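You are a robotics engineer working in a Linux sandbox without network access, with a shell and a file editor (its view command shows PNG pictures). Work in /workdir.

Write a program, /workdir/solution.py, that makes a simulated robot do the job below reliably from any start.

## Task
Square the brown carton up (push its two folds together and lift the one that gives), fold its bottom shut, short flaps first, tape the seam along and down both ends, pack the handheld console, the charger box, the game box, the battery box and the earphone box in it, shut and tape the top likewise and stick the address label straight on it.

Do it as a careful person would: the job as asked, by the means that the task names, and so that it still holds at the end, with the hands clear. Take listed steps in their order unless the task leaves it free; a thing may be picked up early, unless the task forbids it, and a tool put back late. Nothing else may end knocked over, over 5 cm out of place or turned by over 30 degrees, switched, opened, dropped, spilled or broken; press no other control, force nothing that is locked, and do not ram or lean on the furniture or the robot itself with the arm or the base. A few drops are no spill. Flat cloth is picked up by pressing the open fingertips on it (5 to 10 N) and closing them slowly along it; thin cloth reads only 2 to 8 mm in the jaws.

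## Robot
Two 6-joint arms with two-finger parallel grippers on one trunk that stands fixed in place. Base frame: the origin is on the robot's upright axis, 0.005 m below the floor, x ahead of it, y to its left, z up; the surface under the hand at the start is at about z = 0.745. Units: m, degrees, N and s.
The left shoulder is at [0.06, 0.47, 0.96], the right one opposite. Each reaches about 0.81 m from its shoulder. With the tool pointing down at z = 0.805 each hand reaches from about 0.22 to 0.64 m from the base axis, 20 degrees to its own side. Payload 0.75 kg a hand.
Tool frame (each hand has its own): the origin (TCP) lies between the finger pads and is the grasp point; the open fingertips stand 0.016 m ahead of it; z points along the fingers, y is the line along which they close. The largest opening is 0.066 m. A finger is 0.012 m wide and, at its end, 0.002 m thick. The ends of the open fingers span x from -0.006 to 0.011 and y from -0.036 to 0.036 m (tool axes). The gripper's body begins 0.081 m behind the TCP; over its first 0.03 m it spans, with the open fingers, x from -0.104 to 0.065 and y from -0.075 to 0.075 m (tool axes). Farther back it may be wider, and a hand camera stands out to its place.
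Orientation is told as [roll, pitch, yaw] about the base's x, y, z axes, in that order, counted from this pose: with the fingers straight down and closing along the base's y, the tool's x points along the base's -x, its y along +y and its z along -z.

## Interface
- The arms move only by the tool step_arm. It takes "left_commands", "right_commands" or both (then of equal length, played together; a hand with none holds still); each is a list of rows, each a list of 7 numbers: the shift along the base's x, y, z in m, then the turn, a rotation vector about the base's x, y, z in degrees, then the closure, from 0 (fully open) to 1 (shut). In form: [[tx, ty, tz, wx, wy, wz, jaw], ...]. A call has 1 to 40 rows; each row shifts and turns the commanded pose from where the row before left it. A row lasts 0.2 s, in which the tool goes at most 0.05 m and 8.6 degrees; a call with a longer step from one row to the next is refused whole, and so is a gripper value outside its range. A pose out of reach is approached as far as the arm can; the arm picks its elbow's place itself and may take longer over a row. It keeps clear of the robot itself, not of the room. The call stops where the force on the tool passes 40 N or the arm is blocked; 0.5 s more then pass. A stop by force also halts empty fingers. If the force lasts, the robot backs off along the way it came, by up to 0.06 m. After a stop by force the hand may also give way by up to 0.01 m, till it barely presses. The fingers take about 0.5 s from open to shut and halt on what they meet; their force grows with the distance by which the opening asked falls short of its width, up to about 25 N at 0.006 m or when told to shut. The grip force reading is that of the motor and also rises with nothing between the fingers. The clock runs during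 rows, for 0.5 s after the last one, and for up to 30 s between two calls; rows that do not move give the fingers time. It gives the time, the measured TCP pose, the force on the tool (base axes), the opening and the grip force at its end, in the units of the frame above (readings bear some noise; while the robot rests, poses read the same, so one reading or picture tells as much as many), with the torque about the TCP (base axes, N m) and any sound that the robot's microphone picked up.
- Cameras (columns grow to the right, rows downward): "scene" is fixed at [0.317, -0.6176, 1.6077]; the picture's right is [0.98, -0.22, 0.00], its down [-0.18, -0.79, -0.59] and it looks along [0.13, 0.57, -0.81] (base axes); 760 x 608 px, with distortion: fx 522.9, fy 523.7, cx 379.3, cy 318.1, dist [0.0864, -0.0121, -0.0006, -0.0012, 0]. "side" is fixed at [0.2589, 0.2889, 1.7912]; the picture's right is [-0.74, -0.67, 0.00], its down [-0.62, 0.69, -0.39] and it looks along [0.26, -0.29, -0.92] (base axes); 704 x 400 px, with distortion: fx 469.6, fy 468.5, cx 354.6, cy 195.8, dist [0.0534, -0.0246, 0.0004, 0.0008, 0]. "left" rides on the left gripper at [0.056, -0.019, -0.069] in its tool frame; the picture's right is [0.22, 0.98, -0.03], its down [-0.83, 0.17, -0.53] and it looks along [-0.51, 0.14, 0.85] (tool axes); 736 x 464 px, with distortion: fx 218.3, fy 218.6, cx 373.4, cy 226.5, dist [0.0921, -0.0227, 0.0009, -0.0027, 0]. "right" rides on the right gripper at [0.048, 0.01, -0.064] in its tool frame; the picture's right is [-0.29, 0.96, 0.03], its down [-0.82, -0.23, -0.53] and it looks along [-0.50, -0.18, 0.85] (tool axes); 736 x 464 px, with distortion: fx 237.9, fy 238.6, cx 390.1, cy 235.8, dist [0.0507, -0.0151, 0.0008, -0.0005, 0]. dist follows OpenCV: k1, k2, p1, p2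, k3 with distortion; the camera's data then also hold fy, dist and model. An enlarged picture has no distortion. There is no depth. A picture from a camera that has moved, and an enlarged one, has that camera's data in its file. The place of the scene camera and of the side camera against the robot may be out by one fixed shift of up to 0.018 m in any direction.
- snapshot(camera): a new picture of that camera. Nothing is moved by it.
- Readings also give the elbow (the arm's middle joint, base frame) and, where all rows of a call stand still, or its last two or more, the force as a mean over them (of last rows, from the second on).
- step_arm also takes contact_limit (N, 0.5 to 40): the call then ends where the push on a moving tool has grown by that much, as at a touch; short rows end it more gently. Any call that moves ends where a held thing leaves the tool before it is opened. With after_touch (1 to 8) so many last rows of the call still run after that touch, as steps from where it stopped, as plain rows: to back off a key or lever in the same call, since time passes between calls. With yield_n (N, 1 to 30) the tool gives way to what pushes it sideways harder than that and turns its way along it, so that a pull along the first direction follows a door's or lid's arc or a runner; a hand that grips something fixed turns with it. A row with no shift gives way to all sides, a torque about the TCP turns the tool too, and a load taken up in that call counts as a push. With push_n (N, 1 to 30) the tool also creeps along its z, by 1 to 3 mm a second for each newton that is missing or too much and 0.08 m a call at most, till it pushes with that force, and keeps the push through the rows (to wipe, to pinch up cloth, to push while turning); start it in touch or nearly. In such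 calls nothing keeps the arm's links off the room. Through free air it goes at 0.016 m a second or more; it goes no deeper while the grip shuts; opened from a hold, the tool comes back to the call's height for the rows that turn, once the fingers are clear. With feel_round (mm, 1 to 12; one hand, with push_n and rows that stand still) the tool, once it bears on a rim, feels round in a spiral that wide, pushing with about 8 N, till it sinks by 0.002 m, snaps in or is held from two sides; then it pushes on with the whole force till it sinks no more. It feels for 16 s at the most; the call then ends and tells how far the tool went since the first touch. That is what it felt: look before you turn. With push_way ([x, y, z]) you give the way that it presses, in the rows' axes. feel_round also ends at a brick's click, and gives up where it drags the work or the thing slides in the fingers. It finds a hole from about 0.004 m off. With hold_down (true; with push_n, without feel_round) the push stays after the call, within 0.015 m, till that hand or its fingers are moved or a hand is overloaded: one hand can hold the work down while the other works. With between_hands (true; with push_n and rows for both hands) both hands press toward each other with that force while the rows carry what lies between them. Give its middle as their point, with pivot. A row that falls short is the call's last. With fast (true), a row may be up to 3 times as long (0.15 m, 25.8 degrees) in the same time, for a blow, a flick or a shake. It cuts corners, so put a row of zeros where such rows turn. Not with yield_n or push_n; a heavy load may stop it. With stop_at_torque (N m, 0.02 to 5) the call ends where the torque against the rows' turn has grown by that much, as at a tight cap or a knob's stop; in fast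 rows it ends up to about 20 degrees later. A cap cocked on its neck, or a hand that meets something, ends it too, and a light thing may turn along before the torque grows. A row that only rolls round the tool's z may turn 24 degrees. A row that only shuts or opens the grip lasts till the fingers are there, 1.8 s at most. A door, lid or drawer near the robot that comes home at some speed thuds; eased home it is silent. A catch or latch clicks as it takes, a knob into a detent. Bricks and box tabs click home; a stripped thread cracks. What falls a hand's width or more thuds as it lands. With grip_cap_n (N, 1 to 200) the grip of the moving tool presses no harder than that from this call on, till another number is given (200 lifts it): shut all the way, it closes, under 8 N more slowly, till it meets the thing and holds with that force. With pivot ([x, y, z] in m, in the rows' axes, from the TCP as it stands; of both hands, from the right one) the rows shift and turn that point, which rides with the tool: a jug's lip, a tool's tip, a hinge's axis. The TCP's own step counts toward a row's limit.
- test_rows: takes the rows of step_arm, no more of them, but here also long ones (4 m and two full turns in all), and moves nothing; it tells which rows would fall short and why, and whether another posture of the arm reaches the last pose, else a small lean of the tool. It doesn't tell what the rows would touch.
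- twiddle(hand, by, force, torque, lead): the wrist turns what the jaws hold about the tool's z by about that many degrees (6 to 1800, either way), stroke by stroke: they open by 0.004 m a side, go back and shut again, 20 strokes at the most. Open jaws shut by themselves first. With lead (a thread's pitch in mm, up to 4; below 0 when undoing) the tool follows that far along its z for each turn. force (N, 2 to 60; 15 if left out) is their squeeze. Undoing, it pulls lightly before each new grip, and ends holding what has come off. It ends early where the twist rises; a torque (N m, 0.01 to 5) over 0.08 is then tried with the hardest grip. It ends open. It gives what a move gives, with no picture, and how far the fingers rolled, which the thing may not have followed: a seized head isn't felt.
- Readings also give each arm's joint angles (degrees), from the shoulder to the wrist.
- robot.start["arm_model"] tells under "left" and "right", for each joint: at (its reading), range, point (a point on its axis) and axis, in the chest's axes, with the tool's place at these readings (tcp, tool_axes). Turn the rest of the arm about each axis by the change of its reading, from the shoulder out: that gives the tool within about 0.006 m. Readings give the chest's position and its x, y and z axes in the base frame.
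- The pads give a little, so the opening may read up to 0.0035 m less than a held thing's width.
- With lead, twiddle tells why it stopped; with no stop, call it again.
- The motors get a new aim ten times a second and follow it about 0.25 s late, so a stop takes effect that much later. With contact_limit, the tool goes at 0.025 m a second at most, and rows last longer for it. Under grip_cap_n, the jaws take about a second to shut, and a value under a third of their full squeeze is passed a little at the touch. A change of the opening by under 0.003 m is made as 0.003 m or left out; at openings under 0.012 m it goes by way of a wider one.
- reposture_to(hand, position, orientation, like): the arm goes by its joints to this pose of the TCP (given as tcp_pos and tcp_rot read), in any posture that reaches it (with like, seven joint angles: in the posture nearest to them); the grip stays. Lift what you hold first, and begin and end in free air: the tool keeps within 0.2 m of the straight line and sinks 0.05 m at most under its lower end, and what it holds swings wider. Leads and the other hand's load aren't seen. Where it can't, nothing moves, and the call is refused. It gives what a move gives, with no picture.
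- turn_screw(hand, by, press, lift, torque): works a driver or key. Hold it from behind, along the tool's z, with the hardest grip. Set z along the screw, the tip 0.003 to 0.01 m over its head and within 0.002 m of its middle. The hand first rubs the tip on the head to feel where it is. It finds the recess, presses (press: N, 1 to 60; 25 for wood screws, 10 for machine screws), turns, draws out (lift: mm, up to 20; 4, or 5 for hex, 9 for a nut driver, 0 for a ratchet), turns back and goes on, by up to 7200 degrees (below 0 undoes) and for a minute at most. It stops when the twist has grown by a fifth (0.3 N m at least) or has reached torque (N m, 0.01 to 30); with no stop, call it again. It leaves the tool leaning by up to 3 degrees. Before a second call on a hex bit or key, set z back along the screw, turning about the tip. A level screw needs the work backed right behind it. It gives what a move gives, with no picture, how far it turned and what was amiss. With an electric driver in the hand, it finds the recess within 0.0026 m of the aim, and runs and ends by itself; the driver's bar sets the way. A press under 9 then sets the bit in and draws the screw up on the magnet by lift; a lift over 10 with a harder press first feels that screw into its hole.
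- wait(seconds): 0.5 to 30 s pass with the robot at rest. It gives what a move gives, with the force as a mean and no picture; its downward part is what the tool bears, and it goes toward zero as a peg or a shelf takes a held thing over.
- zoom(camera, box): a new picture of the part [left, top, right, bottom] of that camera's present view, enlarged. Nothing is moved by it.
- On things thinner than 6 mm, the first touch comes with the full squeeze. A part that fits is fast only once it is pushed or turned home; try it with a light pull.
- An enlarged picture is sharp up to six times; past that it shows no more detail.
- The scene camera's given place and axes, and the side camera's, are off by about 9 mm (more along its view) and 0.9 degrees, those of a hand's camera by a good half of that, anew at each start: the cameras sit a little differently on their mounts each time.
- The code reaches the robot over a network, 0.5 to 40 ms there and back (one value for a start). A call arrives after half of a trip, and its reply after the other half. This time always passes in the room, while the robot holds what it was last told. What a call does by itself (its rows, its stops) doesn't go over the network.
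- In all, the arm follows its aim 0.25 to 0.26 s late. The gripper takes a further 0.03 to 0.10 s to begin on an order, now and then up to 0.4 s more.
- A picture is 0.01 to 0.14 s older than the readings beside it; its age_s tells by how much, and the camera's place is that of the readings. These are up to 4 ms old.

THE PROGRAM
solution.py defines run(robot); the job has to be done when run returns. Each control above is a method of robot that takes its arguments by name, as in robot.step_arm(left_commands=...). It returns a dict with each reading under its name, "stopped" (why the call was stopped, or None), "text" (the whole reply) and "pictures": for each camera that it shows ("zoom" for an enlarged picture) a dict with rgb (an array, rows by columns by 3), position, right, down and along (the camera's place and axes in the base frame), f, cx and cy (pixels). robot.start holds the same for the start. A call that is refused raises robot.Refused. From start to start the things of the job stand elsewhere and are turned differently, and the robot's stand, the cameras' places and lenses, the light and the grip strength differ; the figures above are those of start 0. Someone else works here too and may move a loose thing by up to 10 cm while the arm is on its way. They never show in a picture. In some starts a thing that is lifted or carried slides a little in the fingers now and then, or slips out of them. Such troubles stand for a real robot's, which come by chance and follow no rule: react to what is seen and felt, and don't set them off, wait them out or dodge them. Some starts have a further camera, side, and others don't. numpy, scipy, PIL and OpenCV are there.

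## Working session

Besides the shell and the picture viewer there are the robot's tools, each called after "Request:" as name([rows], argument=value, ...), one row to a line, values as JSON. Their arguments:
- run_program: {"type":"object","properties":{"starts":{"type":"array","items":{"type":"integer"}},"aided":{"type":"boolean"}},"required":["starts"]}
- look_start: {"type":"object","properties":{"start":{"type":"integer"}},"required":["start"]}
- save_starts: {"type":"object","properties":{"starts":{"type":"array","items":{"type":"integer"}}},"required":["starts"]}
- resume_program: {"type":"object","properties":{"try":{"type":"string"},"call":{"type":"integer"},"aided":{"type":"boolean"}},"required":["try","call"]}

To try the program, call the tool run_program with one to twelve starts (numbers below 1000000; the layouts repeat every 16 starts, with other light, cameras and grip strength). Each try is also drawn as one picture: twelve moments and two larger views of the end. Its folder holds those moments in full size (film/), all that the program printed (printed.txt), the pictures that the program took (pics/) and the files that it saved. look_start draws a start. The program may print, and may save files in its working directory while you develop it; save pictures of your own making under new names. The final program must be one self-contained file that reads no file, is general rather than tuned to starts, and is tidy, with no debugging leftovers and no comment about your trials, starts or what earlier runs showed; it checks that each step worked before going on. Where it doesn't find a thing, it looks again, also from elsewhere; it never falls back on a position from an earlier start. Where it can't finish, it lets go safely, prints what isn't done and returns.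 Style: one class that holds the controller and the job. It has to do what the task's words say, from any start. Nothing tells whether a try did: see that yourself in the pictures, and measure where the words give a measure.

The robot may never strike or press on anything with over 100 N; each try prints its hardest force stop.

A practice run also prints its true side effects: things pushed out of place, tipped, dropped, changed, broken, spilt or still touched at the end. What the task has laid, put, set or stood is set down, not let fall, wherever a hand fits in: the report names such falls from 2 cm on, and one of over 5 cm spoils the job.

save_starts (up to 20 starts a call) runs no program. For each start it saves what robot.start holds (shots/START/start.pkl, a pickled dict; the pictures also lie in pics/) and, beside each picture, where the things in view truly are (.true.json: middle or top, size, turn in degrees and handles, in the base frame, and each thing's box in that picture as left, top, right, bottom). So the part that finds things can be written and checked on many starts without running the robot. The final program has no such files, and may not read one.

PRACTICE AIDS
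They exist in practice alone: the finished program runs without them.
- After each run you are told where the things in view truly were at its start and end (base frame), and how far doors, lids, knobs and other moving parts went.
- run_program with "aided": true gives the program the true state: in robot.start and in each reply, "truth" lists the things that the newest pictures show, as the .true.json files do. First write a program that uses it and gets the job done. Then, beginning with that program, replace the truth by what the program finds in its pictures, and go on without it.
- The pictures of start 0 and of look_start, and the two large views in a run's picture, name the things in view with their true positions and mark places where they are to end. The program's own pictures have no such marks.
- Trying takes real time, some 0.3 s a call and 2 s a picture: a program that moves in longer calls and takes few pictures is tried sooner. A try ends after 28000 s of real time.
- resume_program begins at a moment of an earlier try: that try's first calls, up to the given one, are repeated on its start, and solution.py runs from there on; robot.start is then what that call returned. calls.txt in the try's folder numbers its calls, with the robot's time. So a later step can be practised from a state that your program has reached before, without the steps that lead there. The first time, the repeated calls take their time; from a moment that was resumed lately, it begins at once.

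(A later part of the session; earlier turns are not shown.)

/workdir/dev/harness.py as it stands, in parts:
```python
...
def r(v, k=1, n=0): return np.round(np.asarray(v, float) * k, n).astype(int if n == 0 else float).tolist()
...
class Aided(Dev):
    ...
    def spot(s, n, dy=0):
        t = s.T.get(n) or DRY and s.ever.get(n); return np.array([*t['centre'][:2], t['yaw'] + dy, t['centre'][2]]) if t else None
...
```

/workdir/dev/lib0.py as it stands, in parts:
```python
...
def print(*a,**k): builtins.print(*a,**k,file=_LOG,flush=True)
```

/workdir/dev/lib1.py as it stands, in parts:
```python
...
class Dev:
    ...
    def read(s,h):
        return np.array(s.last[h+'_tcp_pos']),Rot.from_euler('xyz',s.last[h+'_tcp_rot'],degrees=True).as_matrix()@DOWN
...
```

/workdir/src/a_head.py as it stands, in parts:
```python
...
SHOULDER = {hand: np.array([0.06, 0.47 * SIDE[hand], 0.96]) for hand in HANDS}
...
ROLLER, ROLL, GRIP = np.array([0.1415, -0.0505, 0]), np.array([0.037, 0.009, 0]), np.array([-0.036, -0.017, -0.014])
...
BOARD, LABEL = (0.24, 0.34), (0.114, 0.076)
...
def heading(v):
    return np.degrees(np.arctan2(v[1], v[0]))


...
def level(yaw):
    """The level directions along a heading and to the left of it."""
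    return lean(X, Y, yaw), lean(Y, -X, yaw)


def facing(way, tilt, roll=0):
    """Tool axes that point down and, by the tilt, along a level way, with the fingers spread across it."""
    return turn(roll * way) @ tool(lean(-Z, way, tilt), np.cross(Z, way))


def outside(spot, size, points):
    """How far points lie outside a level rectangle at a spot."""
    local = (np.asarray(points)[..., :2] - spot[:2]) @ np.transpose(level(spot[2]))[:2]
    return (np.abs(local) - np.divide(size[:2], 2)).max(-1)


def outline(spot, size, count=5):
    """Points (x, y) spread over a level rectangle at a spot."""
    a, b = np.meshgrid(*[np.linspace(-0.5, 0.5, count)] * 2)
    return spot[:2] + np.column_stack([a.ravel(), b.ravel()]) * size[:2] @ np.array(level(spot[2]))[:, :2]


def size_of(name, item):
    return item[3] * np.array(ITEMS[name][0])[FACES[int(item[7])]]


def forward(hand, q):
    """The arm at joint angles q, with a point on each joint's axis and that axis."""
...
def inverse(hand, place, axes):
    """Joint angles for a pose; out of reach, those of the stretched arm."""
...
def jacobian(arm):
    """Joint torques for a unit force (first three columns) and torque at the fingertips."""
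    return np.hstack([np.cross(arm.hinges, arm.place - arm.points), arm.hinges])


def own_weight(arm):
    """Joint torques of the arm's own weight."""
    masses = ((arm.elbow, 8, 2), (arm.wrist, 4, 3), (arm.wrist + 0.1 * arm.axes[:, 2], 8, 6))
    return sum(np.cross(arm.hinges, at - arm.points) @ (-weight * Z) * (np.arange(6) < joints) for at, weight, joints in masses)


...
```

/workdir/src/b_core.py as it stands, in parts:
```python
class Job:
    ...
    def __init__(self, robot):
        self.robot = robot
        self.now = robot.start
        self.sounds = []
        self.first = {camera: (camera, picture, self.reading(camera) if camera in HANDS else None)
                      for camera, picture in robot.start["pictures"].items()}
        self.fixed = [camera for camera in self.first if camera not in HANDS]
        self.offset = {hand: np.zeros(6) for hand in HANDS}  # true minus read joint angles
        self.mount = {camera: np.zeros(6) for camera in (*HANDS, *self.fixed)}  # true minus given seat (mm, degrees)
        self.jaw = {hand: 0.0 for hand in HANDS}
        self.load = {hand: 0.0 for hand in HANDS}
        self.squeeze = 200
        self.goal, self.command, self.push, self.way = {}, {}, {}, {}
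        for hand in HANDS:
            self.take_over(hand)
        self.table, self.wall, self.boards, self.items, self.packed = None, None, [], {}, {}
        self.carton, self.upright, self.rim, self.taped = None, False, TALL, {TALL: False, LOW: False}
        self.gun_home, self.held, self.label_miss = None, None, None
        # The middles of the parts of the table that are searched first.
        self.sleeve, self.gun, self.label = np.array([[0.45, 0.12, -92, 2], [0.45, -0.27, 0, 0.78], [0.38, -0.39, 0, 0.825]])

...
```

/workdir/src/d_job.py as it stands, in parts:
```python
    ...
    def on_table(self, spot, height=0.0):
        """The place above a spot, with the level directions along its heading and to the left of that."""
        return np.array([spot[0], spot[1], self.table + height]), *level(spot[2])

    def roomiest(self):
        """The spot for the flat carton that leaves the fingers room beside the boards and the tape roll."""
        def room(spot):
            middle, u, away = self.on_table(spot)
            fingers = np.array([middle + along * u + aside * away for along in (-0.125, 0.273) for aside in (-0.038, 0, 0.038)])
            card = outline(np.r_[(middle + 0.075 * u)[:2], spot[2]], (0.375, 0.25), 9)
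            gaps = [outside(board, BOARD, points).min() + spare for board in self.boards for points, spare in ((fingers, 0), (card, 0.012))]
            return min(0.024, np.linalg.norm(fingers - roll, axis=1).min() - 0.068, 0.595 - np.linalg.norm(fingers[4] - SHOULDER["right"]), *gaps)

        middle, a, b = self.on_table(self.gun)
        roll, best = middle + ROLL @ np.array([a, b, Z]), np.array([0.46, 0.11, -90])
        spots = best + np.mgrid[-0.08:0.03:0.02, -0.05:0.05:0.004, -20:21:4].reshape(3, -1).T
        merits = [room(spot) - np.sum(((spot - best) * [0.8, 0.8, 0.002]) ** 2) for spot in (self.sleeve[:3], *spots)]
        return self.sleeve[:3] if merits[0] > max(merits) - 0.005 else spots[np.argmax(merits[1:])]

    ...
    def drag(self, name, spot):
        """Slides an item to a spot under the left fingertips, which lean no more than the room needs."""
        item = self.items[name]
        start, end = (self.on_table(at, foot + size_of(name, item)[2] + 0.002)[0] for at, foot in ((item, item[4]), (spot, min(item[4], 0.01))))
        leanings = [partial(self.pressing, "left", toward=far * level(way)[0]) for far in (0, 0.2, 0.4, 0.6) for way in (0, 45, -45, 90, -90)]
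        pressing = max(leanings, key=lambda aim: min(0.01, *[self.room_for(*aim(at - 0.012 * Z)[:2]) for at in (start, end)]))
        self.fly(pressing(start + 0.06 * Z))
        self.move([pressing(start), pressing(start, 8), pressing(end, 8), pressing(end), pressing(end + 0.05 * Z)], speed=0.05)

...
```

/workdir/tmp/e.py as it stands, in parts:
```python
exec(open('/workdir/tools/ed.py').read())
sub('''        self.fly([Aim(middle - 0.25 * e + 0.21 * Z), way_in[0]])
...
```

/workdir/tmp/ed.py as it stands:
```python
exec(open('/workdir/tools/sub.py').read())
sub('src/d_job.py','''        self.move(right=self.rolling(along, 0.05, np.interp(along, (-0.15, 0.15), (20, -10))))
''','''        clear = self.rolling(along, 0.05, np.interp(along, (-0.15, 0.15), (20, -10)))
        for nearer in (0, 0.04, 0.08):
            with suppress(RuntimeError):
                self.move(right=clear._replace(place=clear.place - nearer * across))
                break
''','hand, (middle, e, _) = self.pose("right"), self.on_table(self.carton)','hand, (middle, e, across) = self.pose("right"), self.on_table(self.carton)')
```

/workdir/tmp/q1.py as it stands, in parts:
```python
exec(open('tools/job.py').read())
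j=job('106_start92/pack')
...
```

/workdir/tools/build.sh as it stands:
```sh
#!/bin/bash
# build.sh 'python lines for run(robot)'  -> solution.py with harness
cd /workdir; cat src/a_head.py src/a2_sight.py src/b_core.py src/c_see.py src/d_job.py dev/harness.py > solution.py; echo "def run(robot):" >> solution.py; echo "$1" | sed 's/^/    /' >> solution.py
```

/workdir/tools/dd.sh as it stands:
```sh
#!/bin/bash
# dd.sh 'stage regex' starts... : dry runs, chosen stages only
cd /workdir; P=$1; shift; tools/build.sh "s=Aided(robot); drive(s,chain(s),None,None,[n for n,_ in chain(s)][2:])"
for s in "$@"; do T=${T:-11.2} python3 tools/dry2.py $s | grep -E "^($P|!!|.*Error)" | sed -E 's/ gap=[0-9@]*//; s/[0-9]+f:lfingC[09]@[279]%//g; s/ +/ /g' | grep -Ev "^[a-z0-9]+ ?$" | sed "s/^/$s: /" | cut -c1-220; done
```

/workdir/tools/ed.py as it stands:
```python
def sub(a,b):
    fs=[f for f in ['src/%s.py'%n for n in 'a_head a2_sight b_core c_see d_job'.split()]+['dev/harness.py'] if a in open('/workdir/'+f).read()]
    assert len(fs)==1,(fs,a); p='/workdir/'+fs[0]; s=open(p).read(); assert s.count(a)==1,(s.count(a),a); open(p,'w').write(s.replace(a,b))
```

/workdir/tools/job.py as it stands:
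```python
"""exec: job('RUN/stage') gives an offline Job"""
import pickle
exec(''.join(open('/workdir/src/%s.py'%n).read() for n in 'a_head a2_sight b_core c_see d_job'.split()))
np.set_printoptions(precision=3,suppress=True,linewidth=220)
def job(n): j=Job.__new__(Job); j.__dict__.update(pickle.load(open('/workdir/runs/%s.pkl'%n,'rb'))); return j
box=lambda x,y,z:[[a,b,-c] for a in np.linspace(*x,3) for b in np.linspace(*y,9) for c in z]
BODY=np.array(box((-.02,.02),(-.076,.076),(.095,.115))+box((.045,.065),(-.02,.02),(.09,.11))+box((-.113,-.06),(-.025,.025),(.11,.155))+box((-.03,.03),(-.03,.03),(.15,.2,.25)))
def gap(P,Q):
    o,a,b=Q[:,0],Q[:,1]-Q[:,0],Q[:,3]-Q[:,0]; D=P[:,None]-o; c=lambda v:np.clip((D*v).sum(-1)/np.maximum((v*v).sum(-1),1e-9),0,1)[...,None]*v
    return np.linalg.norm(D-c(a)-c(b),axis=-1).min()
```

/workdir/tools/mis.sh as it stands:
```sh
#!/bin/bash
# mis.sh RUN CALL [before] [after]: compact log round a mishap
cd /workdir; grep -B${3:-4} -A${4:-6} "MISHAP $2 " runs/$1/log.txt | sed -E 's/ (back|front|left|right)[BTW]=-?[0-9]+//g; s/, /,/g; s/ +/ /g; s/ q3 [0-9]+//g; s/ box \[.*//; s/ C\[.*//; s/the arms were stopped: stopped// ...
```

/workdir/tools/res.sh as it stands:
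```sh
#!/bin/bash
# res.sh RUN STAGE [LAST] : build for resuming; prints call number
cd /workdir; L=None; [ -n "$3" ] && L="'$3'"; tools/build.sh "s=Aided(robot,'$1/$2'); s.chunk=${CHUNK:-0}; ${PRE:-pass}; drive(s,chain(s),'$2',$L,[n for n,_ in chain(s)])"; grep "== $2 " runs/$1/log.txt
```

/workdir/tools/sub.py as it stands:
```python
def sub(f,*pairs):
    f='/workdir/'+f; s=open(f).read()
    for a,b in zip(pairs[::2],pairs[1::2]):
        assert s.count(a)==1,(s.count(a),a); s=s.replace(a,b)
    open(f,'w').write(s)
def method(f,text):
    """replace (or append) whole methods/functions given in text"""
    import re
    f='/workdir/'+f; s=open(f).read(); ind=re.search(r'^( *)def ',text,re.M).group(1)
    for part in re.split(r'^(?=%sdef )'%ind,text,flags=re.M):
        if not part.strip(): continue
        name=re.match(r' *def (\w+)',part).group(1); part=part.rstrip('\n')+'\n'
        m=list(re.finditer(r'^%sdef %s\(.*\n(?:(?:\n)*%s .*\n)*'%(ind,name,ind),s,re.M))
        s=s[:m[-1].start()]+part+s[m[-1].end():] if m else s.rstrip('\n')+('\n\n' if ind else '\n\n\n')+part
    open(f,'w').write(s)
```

```bash
cd /workdir; sed -n '/== pack/,$p' runs/108_start112/log.txt | grep -E "drag|item ear|items |^   3[5-9][0-9]" | cut -c1-130 | sed -n 1,42p; tools/mis.sh 108_start134 84 8 2 | cut -c1-200
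```

```text
  items cha[-2, 1, 0, -2] gam[-2, 2, 0, -3] bat[-3, 2, 0, -1] ear[-1, 2, 0, -4] [0.34, 0.44, 0.48, 0.43, 0.55] #36
  items gam[-4, 1, 0, -1] bat[-2, 3, 0, -3] ear[-1, 2, 0, -4] [0.37, 0.5, 0.43, 0.55] #42
  items bat[-2, 2, 0, -3] ear[-2, 1, -1, -3] [0.33, 0.44, 0.56] #48
  drag battery box [ 0.708  0.266 21.011] [ 0.616  0.343 21.011]
  items bat*[-3, 1, 0, -1] ear[-1, 2, 1, -4] [0.19, 0.45, 0.27, 0.19, 0.54] #53
  drag battery box [ 0.65   0.327 24.112] [ 0.619  0.353 24.112]
   350 l [332, 237, 1049] err [0, 1, 0] F [0, 0, -1] w65.9/0 q3 88 r [326, -150, 1057] err [1, 1, -1] F [5, 5, 4] w65.9/0 q3 83 ba
   355 l [402, 101, 975] err [-2, -1, 0] F [0, 0, 0] w65.9/0 q3 72 backB=90 backT=-63 backW=90 frontT=-62 leftB=89 leftW=89 C[502,
   357 l [387, 368, 1034] err [1, 0, -2] F [-3, 1, -2] w65.9/0 q3 83 backT=-63 backW=90 frontT=-62 leftW=89 rightB=89 rightW=89 C[
   359 l [383, 474, 1038] err [1, 0, 1] F [1, 0, 0] w65.9/0 q3 89 backT=-63 backW=90 frontT=-62 rightB=89 rightW=89 C[502, 42, 798
  items bat[-3, 1, 0, -1] ear[-2, 1, 0, -3] [0.41, 0.19, 0.15, 0.41, 0.55] #58
   363 l [633, 352, 824] err [0, 1, 1] F [9, -2, 0] w65.9/0 q3 37 backT=-63 frontT=-62 leftB=89 leftW=89 rightW=89 C[502, 42, 798]
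   365 l [635, 350, 795] err [1, 0, 1] F [0, 0, 0] w65.9/0 q3 39 backT=-63 frontT=-62 leftB=89 leftW=89 rightW=89 C[502, 42, 798] 
   366 l [633, 349, 758] err [0, -1, 0] F [-1, 0, -1] w65.9/0 q3 40 backT=-63 frontT=-62 leftB=89 leftW=89 rightW=89 C[502, 42, 79
   367 l [633, 349, 757] err [-1, -1, -1] F [3, -1, 2] w40.7/12 q3 40 backT=-63 frontT=-62 leftB=89 leftW=89 rightW=89 C[502, 42, 
   368 l [633, 349, 824] err [-1, -1, 1] F [2, 1, -1] w40.7/12 q3 36 backT=-63 frontT=-62 leftB=89 leftW=89 rightW=89 C[502, 42, 7
   369 l [423, 79, 959] err [-3, -1, -1] F [1, -1, 0] w40.7/12 q3 64 backT=-63 backW=90 frontT=-62 leftB=89 leftW=89 rightW=89 C[5
   370 l [463, 46, 795] err [3, 0, 1] F [4, -5, 1] w40.7/12 q3 42 backB=90 backW=90 frontB=90 frontT=-62 leftB=89 leftW=89 rightB=
   371 l [463, 45, 759] err [4, -1, 4] F [1, 0, 1] w40.7/12 q3 43 backB=90 backW=90 frontB=90 frontT=-70 leftB=89 leftW=89 rightB=
   372 l [462, 47, 755] err [2, 1, 0] F [-10, 11, 0] w51.7/0 q3 43 backB=90 backW=90 frontB=90 frontT=-74 leftB=89 leftW=89 rightB
   373 l [428, 80, 961] err [2, 0, 0] F [1, -1, -1] w51.7/0 q3 64 backT=-63 backW=90 frontT=-62 leftB=89 leftW=89 rightW=89 C[502,
   374 l [334, 236, 1048] err [2, 0, -1] F [0, 0, -1] w65.7/0 q3 88 r [326, -151, 1055] err [0, 0, -4] F [8, 7, 6] w65.9/0 q3 83 b
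   379 l [403, 102, 974] err [-1, 1, 0] F [1, -1, 0] w65.7/0 q3 72 backB=90 backT=-63 backW=90 frontT=-62 leftB=89 leftW=89 C[502,
   381 l [386, 369, 1033] err [0, 1, -3] F [-1, 1, -1] w65.7/0 q3 83 backT=-63 backW=90 frontT=-62 leftW=89 rightB=89 rightW=89 C[
   383 l [383, 473, 1038] err [1, -1, 2] F [2, 0, -1] w65.7/0 q3 89 backT=-63 backW=90 frontT=-62 rightB=89 rightW=89 C[502, 42, 7
  items ear[-1, 2, 0, -4] [0.35, 0.55] #64
  drag earphone box [  0.72    0.379 -16.001] [  0.626   0.413 -16.001]
   387 l [721, 379, 841] err [1, 0, 3] F [0, 0, -1] w16.0/0 q3 64 backT=-63 backW=90 frontT=-62 leftW=89 rightW=89 C[502, 42, 798]
   388 l [625, 413, 828] err [-1, 0, -1] F [1, 0, -1] w16.0/0 q3 77 backT=-63 backW=90 frontT=-62 leftW=89 rightW=89 C[502, 42, 79
   389 l [331, 237, 1046] err [-1, 1, -2] F [0, 1, -1] w65.9/0 q3 88 r [326, -152, 1054] err [0, 0, -4] F [6, 5, 3] w65.9/0 q3 83 
   394 l [403, 102, 975] err [-2, 0, 0] F [1, 0, 0] w65.9/0 q3 72 backB=90 backT=-63 backW=90 frontT=-62 leftB=89 leftW=89 C[502, 
   396 l [388, 367, 1037] err [2, -2, 1] F [3, -1, 1] w65.9/0 q3 83 backT=-63 backW=90 frontT=-62 leftW=89 rightB=89 rightW=89 C[5
   398 l [383, 472, 1036] err [0, -2, -1] F [0, 0, 0] w65.9/0 q3 89 backT=-63 backW=90 frontT=-62 rightB=89 rightW=89 C[502, 42, 7
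  items ear*[-2, 1, -6, -3] [0.18, 0.56] #69
  drag earphone box [ 0.647  0.401 71.296] [ 0.627  0.436 71.296]
  items ear*[-3, 2, 17, -1] [0.16, 0.57] #74
  drag earphone box [ 0.647  0.403 72.038] [ 0.627  0.437 72.038]
  items ear*[-3, 1, -8, -1] [0.12, 0.56] #79
  drag earphone box [ 0.646  0.403 68.949] [ 0.626  0.403 68.949]
  items ear*[-2, 1, -7, -2] [0.13, 0.56] #84
  drag earphone box [ 0.647  0.403 69.72 ] [ 0.627  0.403 69.72 ]
  items ear*[-3, 1, -8, -1] [0.13, 0.56] #89
 room [471,157,-95]
 78 l [481,280,819] err [0,0,-1] F [1,0,0] w66.0/0 r [450,-114,824] err [2,1,3] F [2,1,0] w66.0/0
 79 l [482,280,760] err [1,0,1] F [1,0,-1] w66.0/0 r [449,-114,761] err [2,1,1] F [0,1,0] w66.0/0
 80 l [482,280,740] err [0,0,0] F [1,0,5] w66.0/0 r [446,-115,738] err [-2,-1,-3] F [-5,-5,3] w66.0/0
 81 l [482,273,740] err [1,-1,1] F [4,20,7] w66.0/0 r [444,-99,741] err [-4,9,1] F [5,-11,1] w66.0/0
 82 l [479,271,740] err [-2,-3,-1] F [4,15,1] w66.0/0 r [441,-102,742] err [-7,6,-17] F [20,8,-7] w66.0/0
 83 l [483,272,745] err [2,-2,4] F [0,13,-3] w66.0/0 r [446,-97,778] err [-3,2,-5] F [-1,-13,-1] w66.0/0
 84 l [476,223,741] err [11,26,-5] F [-7,5,-2] w66.0/0 r [486,-127,869] err [21,-69,-12] F [18,15,2] w66.0/0
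 MISHAP 84  in row 20 (right hand): the force on the tool passed its limit at 40 N (the readings are from after the stop)
 84 l [476,223,741] err [0,0,0] F [-6,4,-3] w66.0/0 r [486,-127,869] err [0,0,0] F [5,4,-2] w66.0/0
 87 l [476,223,741] err [0,0,0] F [-7,3,-2] w66.0/0
```

```bash
cd /workdir && cat > tmp/e1.py <<'E'
exec(open('tools/ed.py').read())
sub('''        """Slides an item to a spot under the left fingertips, which lean no more than the room needs."""
        item = self.items[name]
        start, end = (self.on_table(at, foot + size_of(name, item)[2] + 0.002)[0] for at, foot in ((item, item[4]), (spot, min(item[4], 0.01))))
''','''        """Slides an item to a spot, and farther each time. The fingertips press behind its middle, lest it tip, and lean no more than the room needs."""
        item, size = self.items[name], size_of(name, self.items[name])
        way, behind = level(heading(spot - item[:3]))[0], min(size[1:]) / 3
        start = self.on_table(item, item[4] + size[2] + 0.002)[0] - behind * way
        end = self.on_table(spot, min(item[4], 0.01) + size[2] + 0.002)[0] + (min(0.015 * self.dragged.count(name), 0.06) - behind) * way
        self.dragged.append(name)
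''')
sub('''        self.table, self.wall, self.boards, self.items, self.packed = None, None, [], {}, {}
''','''        self.table, self.wall, self.boards = None, None, []
        self.items, self.packed, self.dragged = {}, {}, []
''')
E
python3 tmp/e1.py; tools/dd.sh nothing; cat tools/mc.py | head -40; for f in runs/10[24568]_*/log.txt; do sed -n '/== open/,/== square/p' $f | grep -c MISHAP; done | tr '\n' ' '; for f in runs/10[568]_*/log.txt; do echo -n "${f:5:12} "; sed -n '/== open/,/== square/p' $f | grep -E '^   [0-9]+ l' | tail -7 | sed -n 2,3p | sed 's/, /,/g; s/ w6[0-9.]*\/[0-9]* q3 [0-9]*//g; s/ backB[^ ]*//; s/ C\[.*//' | awk '{printf "%s %s %s %s %s %s | ", $7,$11,$13,$14,$15,$16}'; echo; done
```

```text
"""mc.py N seed : kinematic Monte Carlo of pack_next with moved items"""
import sys,os,glob,pickle,numpy as np
os.environ['DRY']='1'; os.chdir('/workdir/tmp'); G={'__name__':'sol'}; exec(compile(open('/workdir/solution.py').read(),'/workdir/solution.py','exec'),G); globals().update({k:v for k,v in G.items() if k not in('print','__name__')})
st=pickle.load(open('/workdir/shots/0/start.pkl','rb')); J=[]
class R:
    start=st
    def __getattr__(s,n):
        def out(**k):
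            o=dict(st,pictures=dict(st['pictures'],zoom=st['pictures']['scene'])); j=J[0]
            for h in HANDS:
                a=forward(h,j.goal[h]-j.offset[h]); o[h+'_tcp_pos']=a.place-TIP*a.axes[:,2]; o[h+'_tcp_rot']=Rotation.from_matrix(a.axes@DOWN).as_euler('xyz',degrees=True); o[h+'_width']=getattr(j,'expect',0) or .066*(1-j.jaw[h])
            return o
        return out
runs={int(f.split('start')[1].split('/')[0])%16:f[14:-4] for f in sorted(glob.glob('/workdir/runs/*/pack.pkl')) if f[14:17]>='089' and os.path.exists(f[:-8]+'table.pkl')}
play=Job.play; L={}
def spy(j,paths):
    qs=[j.goal['left']]+[p[0] for p in paths.get('left',[])]; who=[f.name for f in traceback.extract_stack() if f.name in('drag','pick','stow','looks','see_items')][0]
    for q,p in zip(qs[1:],paths.get('left',[])):
        a=forward('left',q); H=a.place+p[2]*.0014+HULL@a.axes.T
        for k,v in (('bench',(H[:,::2]-(.205,.83)).max(1).min()),('wall',j.gap_to_wall(H)),('arm',j.gap_to_wall(np.array([a.wrist,a.elbow]))-.04)):
            if v<L.get(k,(0.002,))[0]: L[k]=(round(v,3),who)
    play(j,paths)
Job.play=spy; rng=np.random.default_rng(int(sys.argv[2])); bad=0; nd=[]
for n in range(int(sys.argv[1])):
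    lay=list(runs)[rng.integers(len(runs))]; j=Aided(R(),runs[lay]); J[:]=[j]; j.call('wait'); name=list(ITEMS)[rng.integers(5)]; it=j.items[name]
    if j.__dict__.get('wall') is None: continue
    it[:2]+=rng.uniform(0,.1)*level(rng.uniform(0,360))[0][:2]; it[2]=rng.uniform(-90,90); j.items={name:it}
    if j.gap_to_wall(np.c_[outline(it,size_of(name,it)),np.zeros(25)])<0.005 or it[0]<.22: continue
    L.clear(); p0=it[:3].copy(); err=''
    try:
        for k in range(5):
            j.pack_next(); next(j.looks(j.on_table(j.carton,.1)[0],.2,BOTH_EYES))
            if j.packed: break
        else: err='stuck'
    except RuntimeError as e: err=str(e)+' '+[f.name for f in traceback.extract_tb(sys.exc_info()[2])][-4]
    nd.append(k)
    if err or L: bad+=1; print(lay,name[:4],p0.round(3),'wall %.3f'%j.gap_to_wall(np.r_[p0[:2],0]),k,err,{k:(float(v[0]),v[1]) for k,v in L.items()})
print(sorted(runs),bad,len(nd),np.bincount(nd))
0 0 0 0 0 0 0 1 0 0 0 0 0 0 0 0 0 0 0 0 0 0 0 0 0 0 0 0 0 1 105_start57/ [5,17,1] [1,6,2] [11,-7,1] backW=170 leftW=9  | [4,11,-3] [1,2,1] [0,-13,1] backW=160 leftW=19  | 
105_start58/ [0,19,5] [-1,5,-2] [8,-11,0] backW=171 leftW=8 rightW=8 | [-1,11,-2] [0,2,-1] [0,-12,0] backW=161 leftW=18 rightW=18 | 
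105_start61/ [6,17,4] [-1,5,-5] [3,-14,0] backW=172 leftW=7 rightW=7 | [3,13,-3] [1,3,0] [-1,-12,1] backW=160 leftW=19 rightW=19 | 
105_start64/ [-5,19,1] [0,8,3] [7,-12,1] backW=170 leftW=10  | [-2,12,-3] [0,2,1] [1,-13,1] backW=160 leftW=19  | 
105_start76/ [7,17,4] [3,9,2] [1,-8,0] backW=171 leftW=8 rightW=8 | [6,11,-3] [1,3,-1] [-2,-9,-1] backW=162 leftW=17 rightW=17 | 
105_start83/ [5,19,2] [5,9,3] [3,-9,0] backW=170 leftW=9 rightW=9 | [6,11,-2] [3,3,3] [-3,-11,1] backW=161 leftW=18 rightW=18 | 
106_start62/ [6,17,4] [-2,8,0] [-1,-15,0] backW=171 leftW=8 rightW=8 | [3,12,-2] [-2,4,1] [-2,-11,0] backW=160 leftW=19 rightW=19 | 
106_start63/ [9,19,1] [2,7,1] [4,-11,0] backW=171 leftW=8 rightW=8 | [4,13,-3] [1,2,0] [-3,-13,1] backW=161 leftW=18 rightW=18 | 
106_start65/ [4,15,4] [4,9,2] [3,-11,0] backW=170 leftW=9 rightW=9 | [3,10,-3] [3,3,1] [-1,-10,0] backW=160 leftW=19 rightW=19 | 
106_start71/ [3,19,4] [1,10,1] [-1,-12,0] backW=170 leftW=9 rightW=9 | [3,11,-2] [0,4,2] [-3,-9,0] backW=160 leftW=19 rightW=19 | 
106_start72/ [3,17,5] [-1,8,-1] [5,-10,0] backW=171 leftW=8 rightW=8 | [5,10,-2] [-2,3,0] [-2,-11,0] backW=161 leftW=18 rightW=18 | 
106_start92/ [4,19,5] [1,8,-1] [-2,-12,0] backW=172 leftW=7 rightW=7 | [2,13,-1] [1,3,0] [-3,-12,-1] backW=162 leftW=17 rightW=17 | 
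108_start112 [1,16,1] [-1,8,1] [4,-16,0] backW=170 leftW=9 rightW=9 | [3,9,-3] [0,4,2] [1,-12,1] backW=160 leftW=20 rightW=20 | 
108_start114 [7,16,5] [4,8,3] [2,-11,1] backW=169 leftW=10 rightW=10 | [5,10,-2] [2,3,1] [-2,-11,0] backW=159 leftW=20 rightW=20 | 
108_start116 [2,18,5] [-1,8,1] [7,-12,0] backW=170 leftW=9 rightW=9 | [4,9,-2] [0,4,2] [1,-9,-1] backW=160 leftW=20 rightW=20 | 
108_start117 [5,18,3] [0,6,-1] [3,-15,0] backW=171 leftW=8  | [4,10,-2] [1,2,0] [-1,-13,0] backW=161 leftW=18  | 
108_start123 [8,19,4] [2,8,2] [-1,-13,0] backW=170 leftW=9 rightW=9 | [8,10,-3] [1,4,2] [-4,-12,1] backW=160 leftW=19 rightW=19 | 
108_start134 [-1,17,2] [-5,7,-15] [14,1,-6] backW=177 leftW=2 rightW=2 | [4,9,-2] [-2,3,-3] [0,-10,0] backW=163 leftW=16 rightW=16 | 
```

```bash
cd /workdir && sed -n '/== open/,/== square/p' runs/108_start134/log.txt | sed 's/, /,/g; s/ w6[0-9.]*\/[0-9]*//g' | sed -n '1,26p' | cut -c1-210; sed -n '/== open/,/== square/p' runs/104_start54/log.txt | sed 's/, /,/g; s/ w6[0-9.]*\/[0-9]*//g' | sed -n '4,10p' | cut -c1-210; grep boards runs/108_start134/log.txt; grep -m3 "gun" runs/108_start134/log.txt | cut -c1-200
```

```text
== open call 77 t 88 cpu 26
  room [471,157,-95]
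   78 l [481,280,819] err [0,0,-1] F [1,0,0] q3 94 r [450,-114,824] err [2,1,3] F [2,1,0] q3 59 backW=178 leftW=2 rightW=2
   79 l [482,280,760] err [1,0,1] F [1,0,-1] q3 95 r [449,-114,761] err [2,1,1] F [0,1,0] q3 61 backW=178 leftW=2 rightW=2
   80 l [482,280,740] err [0,0,0] F [1,0,5] q3 95 r [446,-115,738] err [-2,-1,-3] F [-5,-5,3] q3 62 backW=178 leftW=2 rightW=2
   81 l [482,273,740] err [1,-1,1] F [4,20,7] q3 95 r [444,-99,741] err [-4,9,1] F [5,-11,1] q3 59 backW=178 leftW=2 rightW=2
   82 l [479,271,740] err [-2,-3,-1] F [4,15,1] q3 95 r [441,-102,742] err [-7,6,-17] F [20,8,-7] q3 59 backW=178 leftW=2 rightW=2
   83 l [483,272,745] err [2,-2,4] F [0,13,-3] q3 95 r [446,-97,778] err [-3,2,-5] F [-1,-13,-1] q3 56 backW=178 leftW=2 rightW=2
   84 l [476,223,741] err [11,26,-5] F [-7,5,-2] q3 100 r [486,-127,869] err [21,-69,-12] F [18,15,2] q3 52 backW=178 leftW=2 rightW=2
  MISHAP 84 the arms were stopped: stopped in row 20 (right hand): the force on the tool passed its limit at 40 N (the readings are from after the stop); the commanded pose is now the measured one
   84 l [476,223,741] err [0,0,0] F [-6,4,-3] q3 95 r [486,-127,869] err [0,0,0] F [5,4,-2] q3 59 backW=178 leftW=2 rightW=2
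   87 l [476,223,741] err [0,0,0] F [-7,3,-2] q3 95 backW=178 leftW=2 rightW=2
   88 l [477,227,818] err [4,-3,6] F [0,0,-1] q3 96 backW=178 leftW=2 rightW=2
   89 l [475,233,891] err [2,-2,3] F [0,1,-1] q3 92 backW=178 leftW=2 rightW=2
   90 l [471,241,960] err [0,-1,1] F [1,1,0] q3 85 backW=178 rightW=2
   91 l [466,251,1026] err [-1,1,1] F [0,-1,0] q3 77 backW=178 rightW=2
   92 r [486,-127,869] err [0,0,0] F [5,4,-1] q3 59 backW=178 rightW=2
   93 r [484,-136,944] err [1,0,8] F [2,1,0] q3 53 backW=178 rightW=2
   94 r [479,-146,1013] err [0,2,4] F [1,2,0] q3 42 backW=178 leftW=2 rightW=2
   95 l [332,248,1047] err [2,1,1] F [1,0,-1] q3 89 r [332,-158,1058] err [2,-1,0] F [1,1,-1] q3 83 backW=178 leftW=2 rightW=2
  sleeve t738.1 [476,110,-89,2] err [1,1,0,0] [0.24] #10
  room [460,132,-94]
   100 l [476,158,780] err [1,-2,2] F [0,-1,-2] w17.0/0 q3 84 r [480,-88,779] err [0,2,1] F [1,1,-1] w17.0/0 q3 79 backW=178 leftW=2 rightW=2 C[475,109,740] -89/0
   101 l [463,183,787] err [0,1,-1] F [0,0,0] w17.0/0 q3 86 r [446,-68,787] err [0,0,-1] F [1,1,-1] w17.0/0 q3 80 backW=178 leftW=2 rightW=2 C[459,127,740] -94/0
   102 l [328,241,1045] err [0,-2,-2] F [-1,0,0] q3 90 r [331,-162,1054] err [1,-2,-2] F [1,1,-1] q3 82 backW=178 leftW=2 rightW=2 C[459,127,740] -94/0
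  sleeve t738.1 [461,128,-93,2] err [2,1,1,0] [0.26] #11
   79 l [480,282,758] err [-1,2,0] F [0,0,0] q3 96 r [448,-114,761] err [1,0,1] F [0,0,-1] q3 62 backW=178 leftW=2 rightW=2
   80 l [478,282,740] err [-3,2,1] F [-10,5,7] q3 96 r [445,-116,738] err [-1,-2,-3] F [1,2,1] q3 62 backW=178 leftW=2 rightW=2
   81 l [481,271,740] err [1,-3,1] F [3,18,6] q3 95 r [444,-103,740] err [-3,5,0] F [3,-14,2] q3 60 backW=178 leftW=2 rightW=2
   82 l [480,270,740] err [-1,-4,-1] F [4,24,4] q3 95 r [441,-103,741] err [-7,6,-17] F [5,-14,-6] q3 60 backW=177 leftW=2 rightW=2
   83 l [481,268,745] err [1,-6,4] F [0,12,-2] q3 95 r [440,-104,756] err [-8,-5,-27] F [7,-3,-7] q3 56 backW=176 leftW=3 rightW=3
   84 l [467,193,750] err [2,-4,4] F [0,3,-1] q3 100 r [463,-57,882] err [-2,1,1] F [3,-1,3] q3 52 backW=96 leftW=83 rightW=83
   86 l [467,194,746] err [2,-3,4] F [-2,1,2] q3 91 r [465,-158,819] err [0,0,-1] F [-3,-3,-2] q3 69 backW=146 leftW=33 rightW=33
  wall [560, 719, 7, 738] boards [[521, -284, -83, 738], [416, 492, -84, 737]] table 739.2 738.0
  gun [506, -225, 7, 777] err [1, 2, 0, 2] [0.53] #2
  gun [507, -225, 7, 775]  [0.52] #18
  gun [507, -225, 7, 776] err [2, 2, 0, 1] [0.52] #19
```

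```bash
cd /workdir && cat > tmp/q7.py <<'E'
import re,glob,sys
exec(open('tools/job.py').read())
rows=[]
for f in sorted(glob.glob('runs/10[24568]_*/log.txt')):
    t=open(f).read(); t=t[t.index('== open'):t.index('== square')] if '== square' in t else ''
    L=re.findall(r' r (\[.*?\]) err (\[.*?\]) F (\[.*?\]) w6[56]\S* q3 (\d+)',t)
    k=[i for i,l in enumerate(L) if eval(l[0])[2]<756 and eval(L[i-1][0])[2]>756]
    if not k: continue
    l=L[k[0]+2]; p=np.array(eval(L[k[0]][0]))/1000
    j=job(f[5:-8]+'/open'); s=j.roomiest(); m,u,aw=j.on_table(s)
    fingers = np.array([m + along * u + aside * aw for along in (-0.125, 0.273) for aside in (-0.038, 0, 0.038)])
    rows.append((int(f.split('start')[1].split('/')[0])%16,round(np.linalg.norm(p-SHOULDER['right']),3),eval(l[1])[2],'now',s,round(np.linalg.norm(fingers[4]-SHOULDER['right']),3),round(min(outside(b,BOARD,fingers).min() for b in j.boards),3)))
seen=set()
for r_ in sorted(rows,key=lambda r:r[1]):
    if len(sys.argv)<2 or r_[0] not in seen: print(*r_)
    seen.add(r_[0])
E
python3 tmp/q7.py | tail -16; sed -i 's/0.595 - np.linalg.norm(fingers\[4\]/0.58 - np.linalg.norm(fingers[4]/' src/d_job.py; echo; python3 tmp/q7.py 1
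```

```text
0 0.51 3 now [  0.4     0.073 -81.957] 0.513 0.056
0 0.512 1 now [  0.399   0.074 -81.867] 0.514 0.056
2 0.514 1 now [   0.487    0.089 -102.958] 0.515 0.042
2 0.514 3 now [   0.488    0.089 -102.748] 0.516 0.041
1 0.517 2 now [  0.46    0.084 -94.   ] 0.524 0.036
8 0.526 -2 now [  0.46   0.12 -98.  ] 0.527 0.025
15 0.526 1 now [   0.46     0.128 -102.   ] 0.524 0.027
8 0.528 -1 now [  0.46    0.124 -98.   ] 0.529 0.027
14 0.537 0 now [  0.465   0.116 -96.024] 0.539 0.042
4 0.545 2 now [  0.46    0.108 -90.   ] 0.547 0.044
4 0.548 1 now [  0.46    0.108 -90.   ] 0.547 0.044
9 0.55 2 now [  0.46    0.116 -90.   ] 0.553 0.041
13 0.557 -5 now [  0.466   0.13  -92.651] 0.557 0.038
10 0.566 -2 now [  0.46    0.132 -90.   ] 0.564 0.053
6 0.568 -17 now [  0.47    0.157 -94.951] 0.57 0.05
6 0.569 -17 now [  0.471   0.157 -94.927] 0.57 0.049

5 0.457 -1 now [  0.38    0.072 -94.   ] 0.458 0.015
3 0.469 0 now [   0.4      0.104 -102.   ] 0.468 0.023
7 0.476 1 now [   0.44     0.084 -106.   ] 0.475 0.026
12 0.486 2 now [   0.38     0.156 -106.   ] 0.49 0.054
11 0.495 2 now [   0.44    0.12 -106.  ] 0.5 0.03
0 0.51 3 now [  0.4     0.073 -81.957] 0.513 0.056
2 0.514 1 now [   0.487    0.089 -102.958] 0.515 0.042
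1 0.517 2 now [  0.46    0.084 -94.   ] 0.524 0.036
8 0.526 -2 now [  0.46   0.12 -98.  ] 0.527 0.025
15 0.526 1 now [   0.46     0.128 -102.   ] 0.524 0.027
14 0.537 0 now [  0.465   0.116 -96.024] 0.539 0.042
4 0.545 2 now [  0.46    0.108 -90.   ] 0.547 0.044
9 0.55 2 now [  0.46    0.116 -90.   ] 0.553 0.041
13 0.557 -5 now [  0.466   0.13  -92.651] 0.557 0.038
10 0.566 -2 now [  0.46    0.132 -94.   ] 0.551 0.052
6 0.568 -17 now [  0.46    0.132 -94.   ] 0.55 0.026
```

```bash
cd /workdir && cat > tmp/q8.py <<'E'
exec(open('tools/job.py').read())
j=job('108_start134/open')
def torque(s,f=29):
    m,u,aw=j.on_table(s); arm=forward('right',inverse('right',m+.26*u,facing(-u,-8)))
    return (jacobian(arm)[:,:3]@(-f*u)-own_weight(arm))[1]
def room(spot):
    middle, u, away = j.on_table(spot); m,a,b=j.on_table(j.gun); roll=m + ROLL @ np.array([a, b, Z])
    fingers = np.array([middle + along * u + aside * away for along in (-0.125, 0.273) for aside in (-0.038, 0, 0.038)])
    card = outline(np.r_[(middle + 0.075 * u)[:2], spot[2]], (0.375, 0.25), 9)
    return np.array([np.linalg.norm(fingers - roll, axis=1).min() - 0.068]+[outside(board, BOARD, points).min() + spare for board in j.boards for points, spare in ((fingers, 0), (card, 0.012))])
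for n,s in (('5 ok',(.38,.072,-94)),('0 ok',(.4,.073,-82)),('2 ok',(.487,.089,-103)),('15 ok',(.46,.128,-102)),('4 ok',(.46,.108,-90)),('13 -5',(.466,.13,-92.6)),('10 -2',(.46,.132,-90)),('6 -17',(.47,.157,-95)),('6 -15',(.461,.128,-93))): print(n,s,round(torque(s),1))
for s in [(x,y,a) for x in (.38,.42) for y in (.08,.1,.12) for a in (-86,-94,-102)]: print(s,round(torque(s),1),room(s))
E
python3 tmp/q8.py
```

```text
5 ok (0.38, 0.072, -94) -11.8
0 ok (0.4, 0.073, -82) -11.2
2 ok (0.487, 0.089, -103) -13.2
15 ok (0.46, 0.128, -102) -13.6
4 ok (0.46, 0.108, -90) -12.7
13 -5 (0.466, 0.13, -92.6) -13.2
10 -2 (0.46, 0.132, -90) -13.1
6 -17 (0.47, 0.157, -95) -13.8
6 -15 (0.461, 0.128, -93) -13.2
(0.38, 0.08, -86) -11.5 [ 0.039 -0.017  0.002  0.16   0.181]
(0.38, 0.08, -94) -12.0 [ 0.076 -0.017 -0.011  0.156  0.165]
(0.38, 0.08, -102) -12.4 [ 0.114 -0.013 -0.019  0.156  0.152]
(0.38, 0.1, -86) -11.9 [0.045 0.003 0.022 0.14  0.161]
(0.38, 0.1, -94) -12.3 [0.08  0.003 0.009 0.136 0.145]
(0.38, 0.1, -102) -12.7 [0.117 0.007 0.001 0.136 0.132]
(0.38, 0.12, -86) -12.2 [0.054 0.023 0.041 0.12  0.141]
(0.38, 0.12, -94) -12.7 [0.086 0.022 0.028 0.117 0.125]
(0.38, 0.12, -102) -13.1 [0.122 0.027 0.021 0.116 0.112]
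(0.42, 0.08, -86) -11.7 [ 0.001 -0.021 -0.003  0.164  0.185]
(0.42, 0.08, -94) -12.2 [ 0.037 -0.022 -0.016  0.161  0.17 ]
(0.42, 0.08, -102) -12.6 [ 0.075 -0.017 -0.024  0.16   0.157]
(0.42, 0.1, -86) -12.1 [ 0.01  -0.001  0.017  0.144  0.165]
(0.42, 0.1, -94) -12.5 [ 0.042 -0.002  0.004  0.141  0.15 ]
(0.42, 0.1, -102) -12.9 [ 0.078  0.002 -0.004  0.14   0.137]
(0.42, 0.12, -86) -12.4 [0.022 0.018 0.037 0.124 0.145]
(0.42, 0.12, -94) -12.9 [0.05  0.018 0.024 0.121 0.13 ]
(0.42, 0.12, -102) -13.3 [0.085 0.022 0.016 0.12  0.117]
```

```bash
cd /workdir && cat > tmp/e1.py <<'E'
exec(open('tools/ed.py').read())
sub('''            return min(0.024, np.linalg.norm(fingers - roll, axis=1).min() - 0.068, 0.58 - np.linalg.norm(fingers[4] - SHOULDER["right"]), *gaps)
''','''            arm = forward("right", inverse("right", middle + 0.26 * u, facing(-u, -8)))
            strain = (own_weight(arm) + jacobian(arm)[:, :3] @ (29 * u))[1]
            return min(0.024, np.linalg.norm(fingers - roll, axis=1).min() - 0.068, (14.8 - strain) / 100, *gaps)
''')
sub('''leaves the fingers room beside the boards and the tape roll."""''','''leaves the fingers room beside the boards and the tape roll, and the right shoulder strength to lift."""''')
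E
python3 tmp/e1.py; sed -i 's/,round(np.linalg.norm(fingers\[4\]-SHOULDER\[.right.\]),3),/,j.sleeve[:3],round((lambda a:(own_weight(a)+jacobian(a)[:,:3]@(29*u))[1])(forward("right",inverse("right",m+.26*u,facing(-u,-8)))),1),/' tmp/q7.py; time python3 tmp/q7.py 1
```

```text
5 0.457 -1 now [  0.38    0.072 -94.   ] [  0.467   0.053 -92.231] 11.7 0.015
3 0.469 0 now [   0.4      0.104 -102.   ] [   0.493    0.046 -100.765] 12.6 0.023
7 0.476 1 now [  0.4     0.088 -98.   ] [   0.517    0.071 -101.68 ] 12.4 0.028
12 0.486 2 now [  0.409   0.165 -70.084] [  0.409   0.165 -70.084] 12.2 0.026
11 0.495 2 now [  0.4     0.124 -86.   ] [  0.381   0.1   -90.245] 12.4 0.034
0 0.51 3 now [  0.4     0.073 -81.957] [  0.4     0.073 -81.957] 11.1 0.056
2 0.514 1 now [  0.46   0.1  -90.  ] [   0.487    0.089 -102.958] 12.4 0.043
1 0.517 2 now [  0.44    0.088 -90.   ] [   0.493    0.058 -115.684] 12.2 0.037
8 0.526 -2 now [  0.44    0.132 -82.   ] [  0.453   0.117 -93.333] 12.3 0.038
15 0.526 1 now [  0.48    0.136 -70.   ] [  0.501   0.153 -90.804] 11.6 0.028
14 0.537 0 now [  0.46    0.112 -82.   ] [  0.465   0.116 -96.024] 12.3 0.042
4 0.545 2 now [  0.46   0.1  -90.  ] [   0.492    0.023 -118.216] 12.4 0.052
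9 0.55 2 now [  0.46    0.116 -82.   ] [  0.439   0.084 -88.39 ] 12.3 0.039
13 0.557 -5 now [  0.44    0.128 -82.   ] [  0.466   0.13  -92.651] 12.4 0.037
10 0.566 -2 now [  0.46    0.132 -78.   ] [  0.48    0.241 -97.983] 12.4 0.052
6 0.568 -17 now [  0.44   0.14 -78.  ] [  0.47    0.157 -94.951] 12.4 0.036
real	0m16.772s
user	0m16.881s
sys	0m0.076s
```

```bash
cd /workdir && cat > tmp/e1.py <<'E'
exec(open('tools/ed.py').read())
sub('''(14.8 - strain) / 100, *gaps)''','''(15 - strain) / 100, 0.59 - np.linalg.norm(fingers[4] - SHOULDER["right"]), *gaps)''')
E
python3 tmp/e1.py;  python3 tmp/q7.py 1
```

```text
5 0.457 -1 now [  0.38    0.072 -94.   ] [  0.467   0.053 -92.231] 11.7 0.015
3 0.469 0 now [   0.4      0.104 -102.   ] [   0.493    0.046 -100.765] 12.6 0.023
7 0.476 1 now [   0.42     0.084 -102.   ] [   0.517    0.071 -101.68 ] 12.6 0.025
12 0.486 2 now [  0.38    0.156 -90.   ] [  0.409   0.165 -70.084] 13.0 0.029
11 0.495 2 now [  0.4     0.124 -86.   ] [  0.381   0.1   -90.245] 12.4 0.034
0 0.51 3 now [  0.4     0.073 -81.957] [  0.4     0.073 -81.957] 11.1 0.056
2 0.514 1 now [  0.46    0.104 -90.   ] [   0.487    0.089 -102.958] 12.4 0.04
1 0.517 2 now [  0.46    0.084 -94.   ] [   0.493    0.058 -115.684] 12.5 0.036
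8 0.526 -2 now [  0.44    0.136 -86.   ] [  0.453   0.117 -93.333] 12.6 0.044
15 0.526 1 now [  0.4     0.124 -90.   ] [  0.501   0.153 -90.804] 12.5 0.024
14 0.537 0 now [  0.46    0.108 -86.   ] [  0.465   0.116 -96.024] 12.5 0.035
4 0.545 2 now [  0.46    0.108 -90.   ] [   0.492    0.023 -118.216] 12.5 0.044
9 0.55 2 now [  0.44    0.112 -86.   ] [  0.439   0.084 -88.39 ] 12.3 0.035
13 0.557 -5 now [  0.44    0.128 -86.   ] [  0.466   0.13  -92.651] 12.6 0.038
10 0.566 -2 now [  0.42    0.124 -82.   ] [  0.48    0.241 -97.983] 12.3 0.048
6 0.568 -17 now [  0.42    0.128 -86.   ] [  0.47    0.157 -94.951] 12.6 0.027
```

```bash
cd /workdir; cat tools/dd.sh; tools/dd.sh 'open|square' 2 6 10 11 12 15 | cut -c1-160 | tail -20; python3 tools/mc.py 150 3 | tail -6; tools/res.sh 108_start112 pack pack
```

```text
#!/bin/bash
# dd.sh 'stage regex' starts... : dry runs, chosen stages only
cd /workdir; P=$1; shift; tools/build.sh "s=Aided(robot); drive(s,chain(s),None,None,[n for n,_ in chain(s)][2:])"
for s in "$@"; do T=${T:-11.2} python3 tools/dry2.py $s | grep -E "^($P|!!|.*Error)" | sed -E 's/ gap=[0-9@]*//; s/[0-9]+f:lfingC[09]@[279]%//g; s/ +/ /g' | grep -Ev "^[a-z0-9]+ ?$" | sed "s/^/$s: /" | cut -c1-220; done
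2: open lz=46@15
2: square 20f:lfingC8@91% lz=1@20
6: open lz=46@15
6: square 20f:lfingC8@91% lz=-6@20
10: open lz=46@15
10: square 20f:lfingC8@91% lz=-7@20
11: open lz=46@15
11: square 20f:lfingC8@91% lz=-9@20
12: open lz=46@15 rq3=51@15
12: square 20f:lfingC8@91% lz=0@20
15: open lz=46@15 rq3=51@15
15: square 20f:lfingC8@91% lz=-1@20
== pack call 260 t 471 cpu 49Traceback (most recent call last):
  File "/workdir/tools/mc.py", line 32, in <module>
    j.pack_next(); next(j.looks(j.on_table(j.carton,.1)[0],.2,BOTH_EYES))
    ~~~~~~~~~~~^^
  File "/workdir/solution.py", line 1379, in pack_next
    self.drag(name, spots[name][0])
    ~~~~~~~~~^^^^^^^^^^^^^^^^^^^^^^
  File "/workdir/solution.py", line 1644, in drag
    print('  drag', name, s.items[name][:3], spot); Job.drag(s, name, spot); s.items[name][:3] = spot
                                                    ~~~~~~~~^^^^^^^^^^^^^^^
  File "/workdir/solution.py", line 1325, in drag
    end = self.on_table(spot, min(item[4], 0.01) + size[2] + 0.002)[0] + (min(0.015 * self.dragged.count(name), 0.06) - behind) * way
                                                                                      ^^^^^^^^^^^^
AttributeError: 'Aided' object has no attribute 'dragged'
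```

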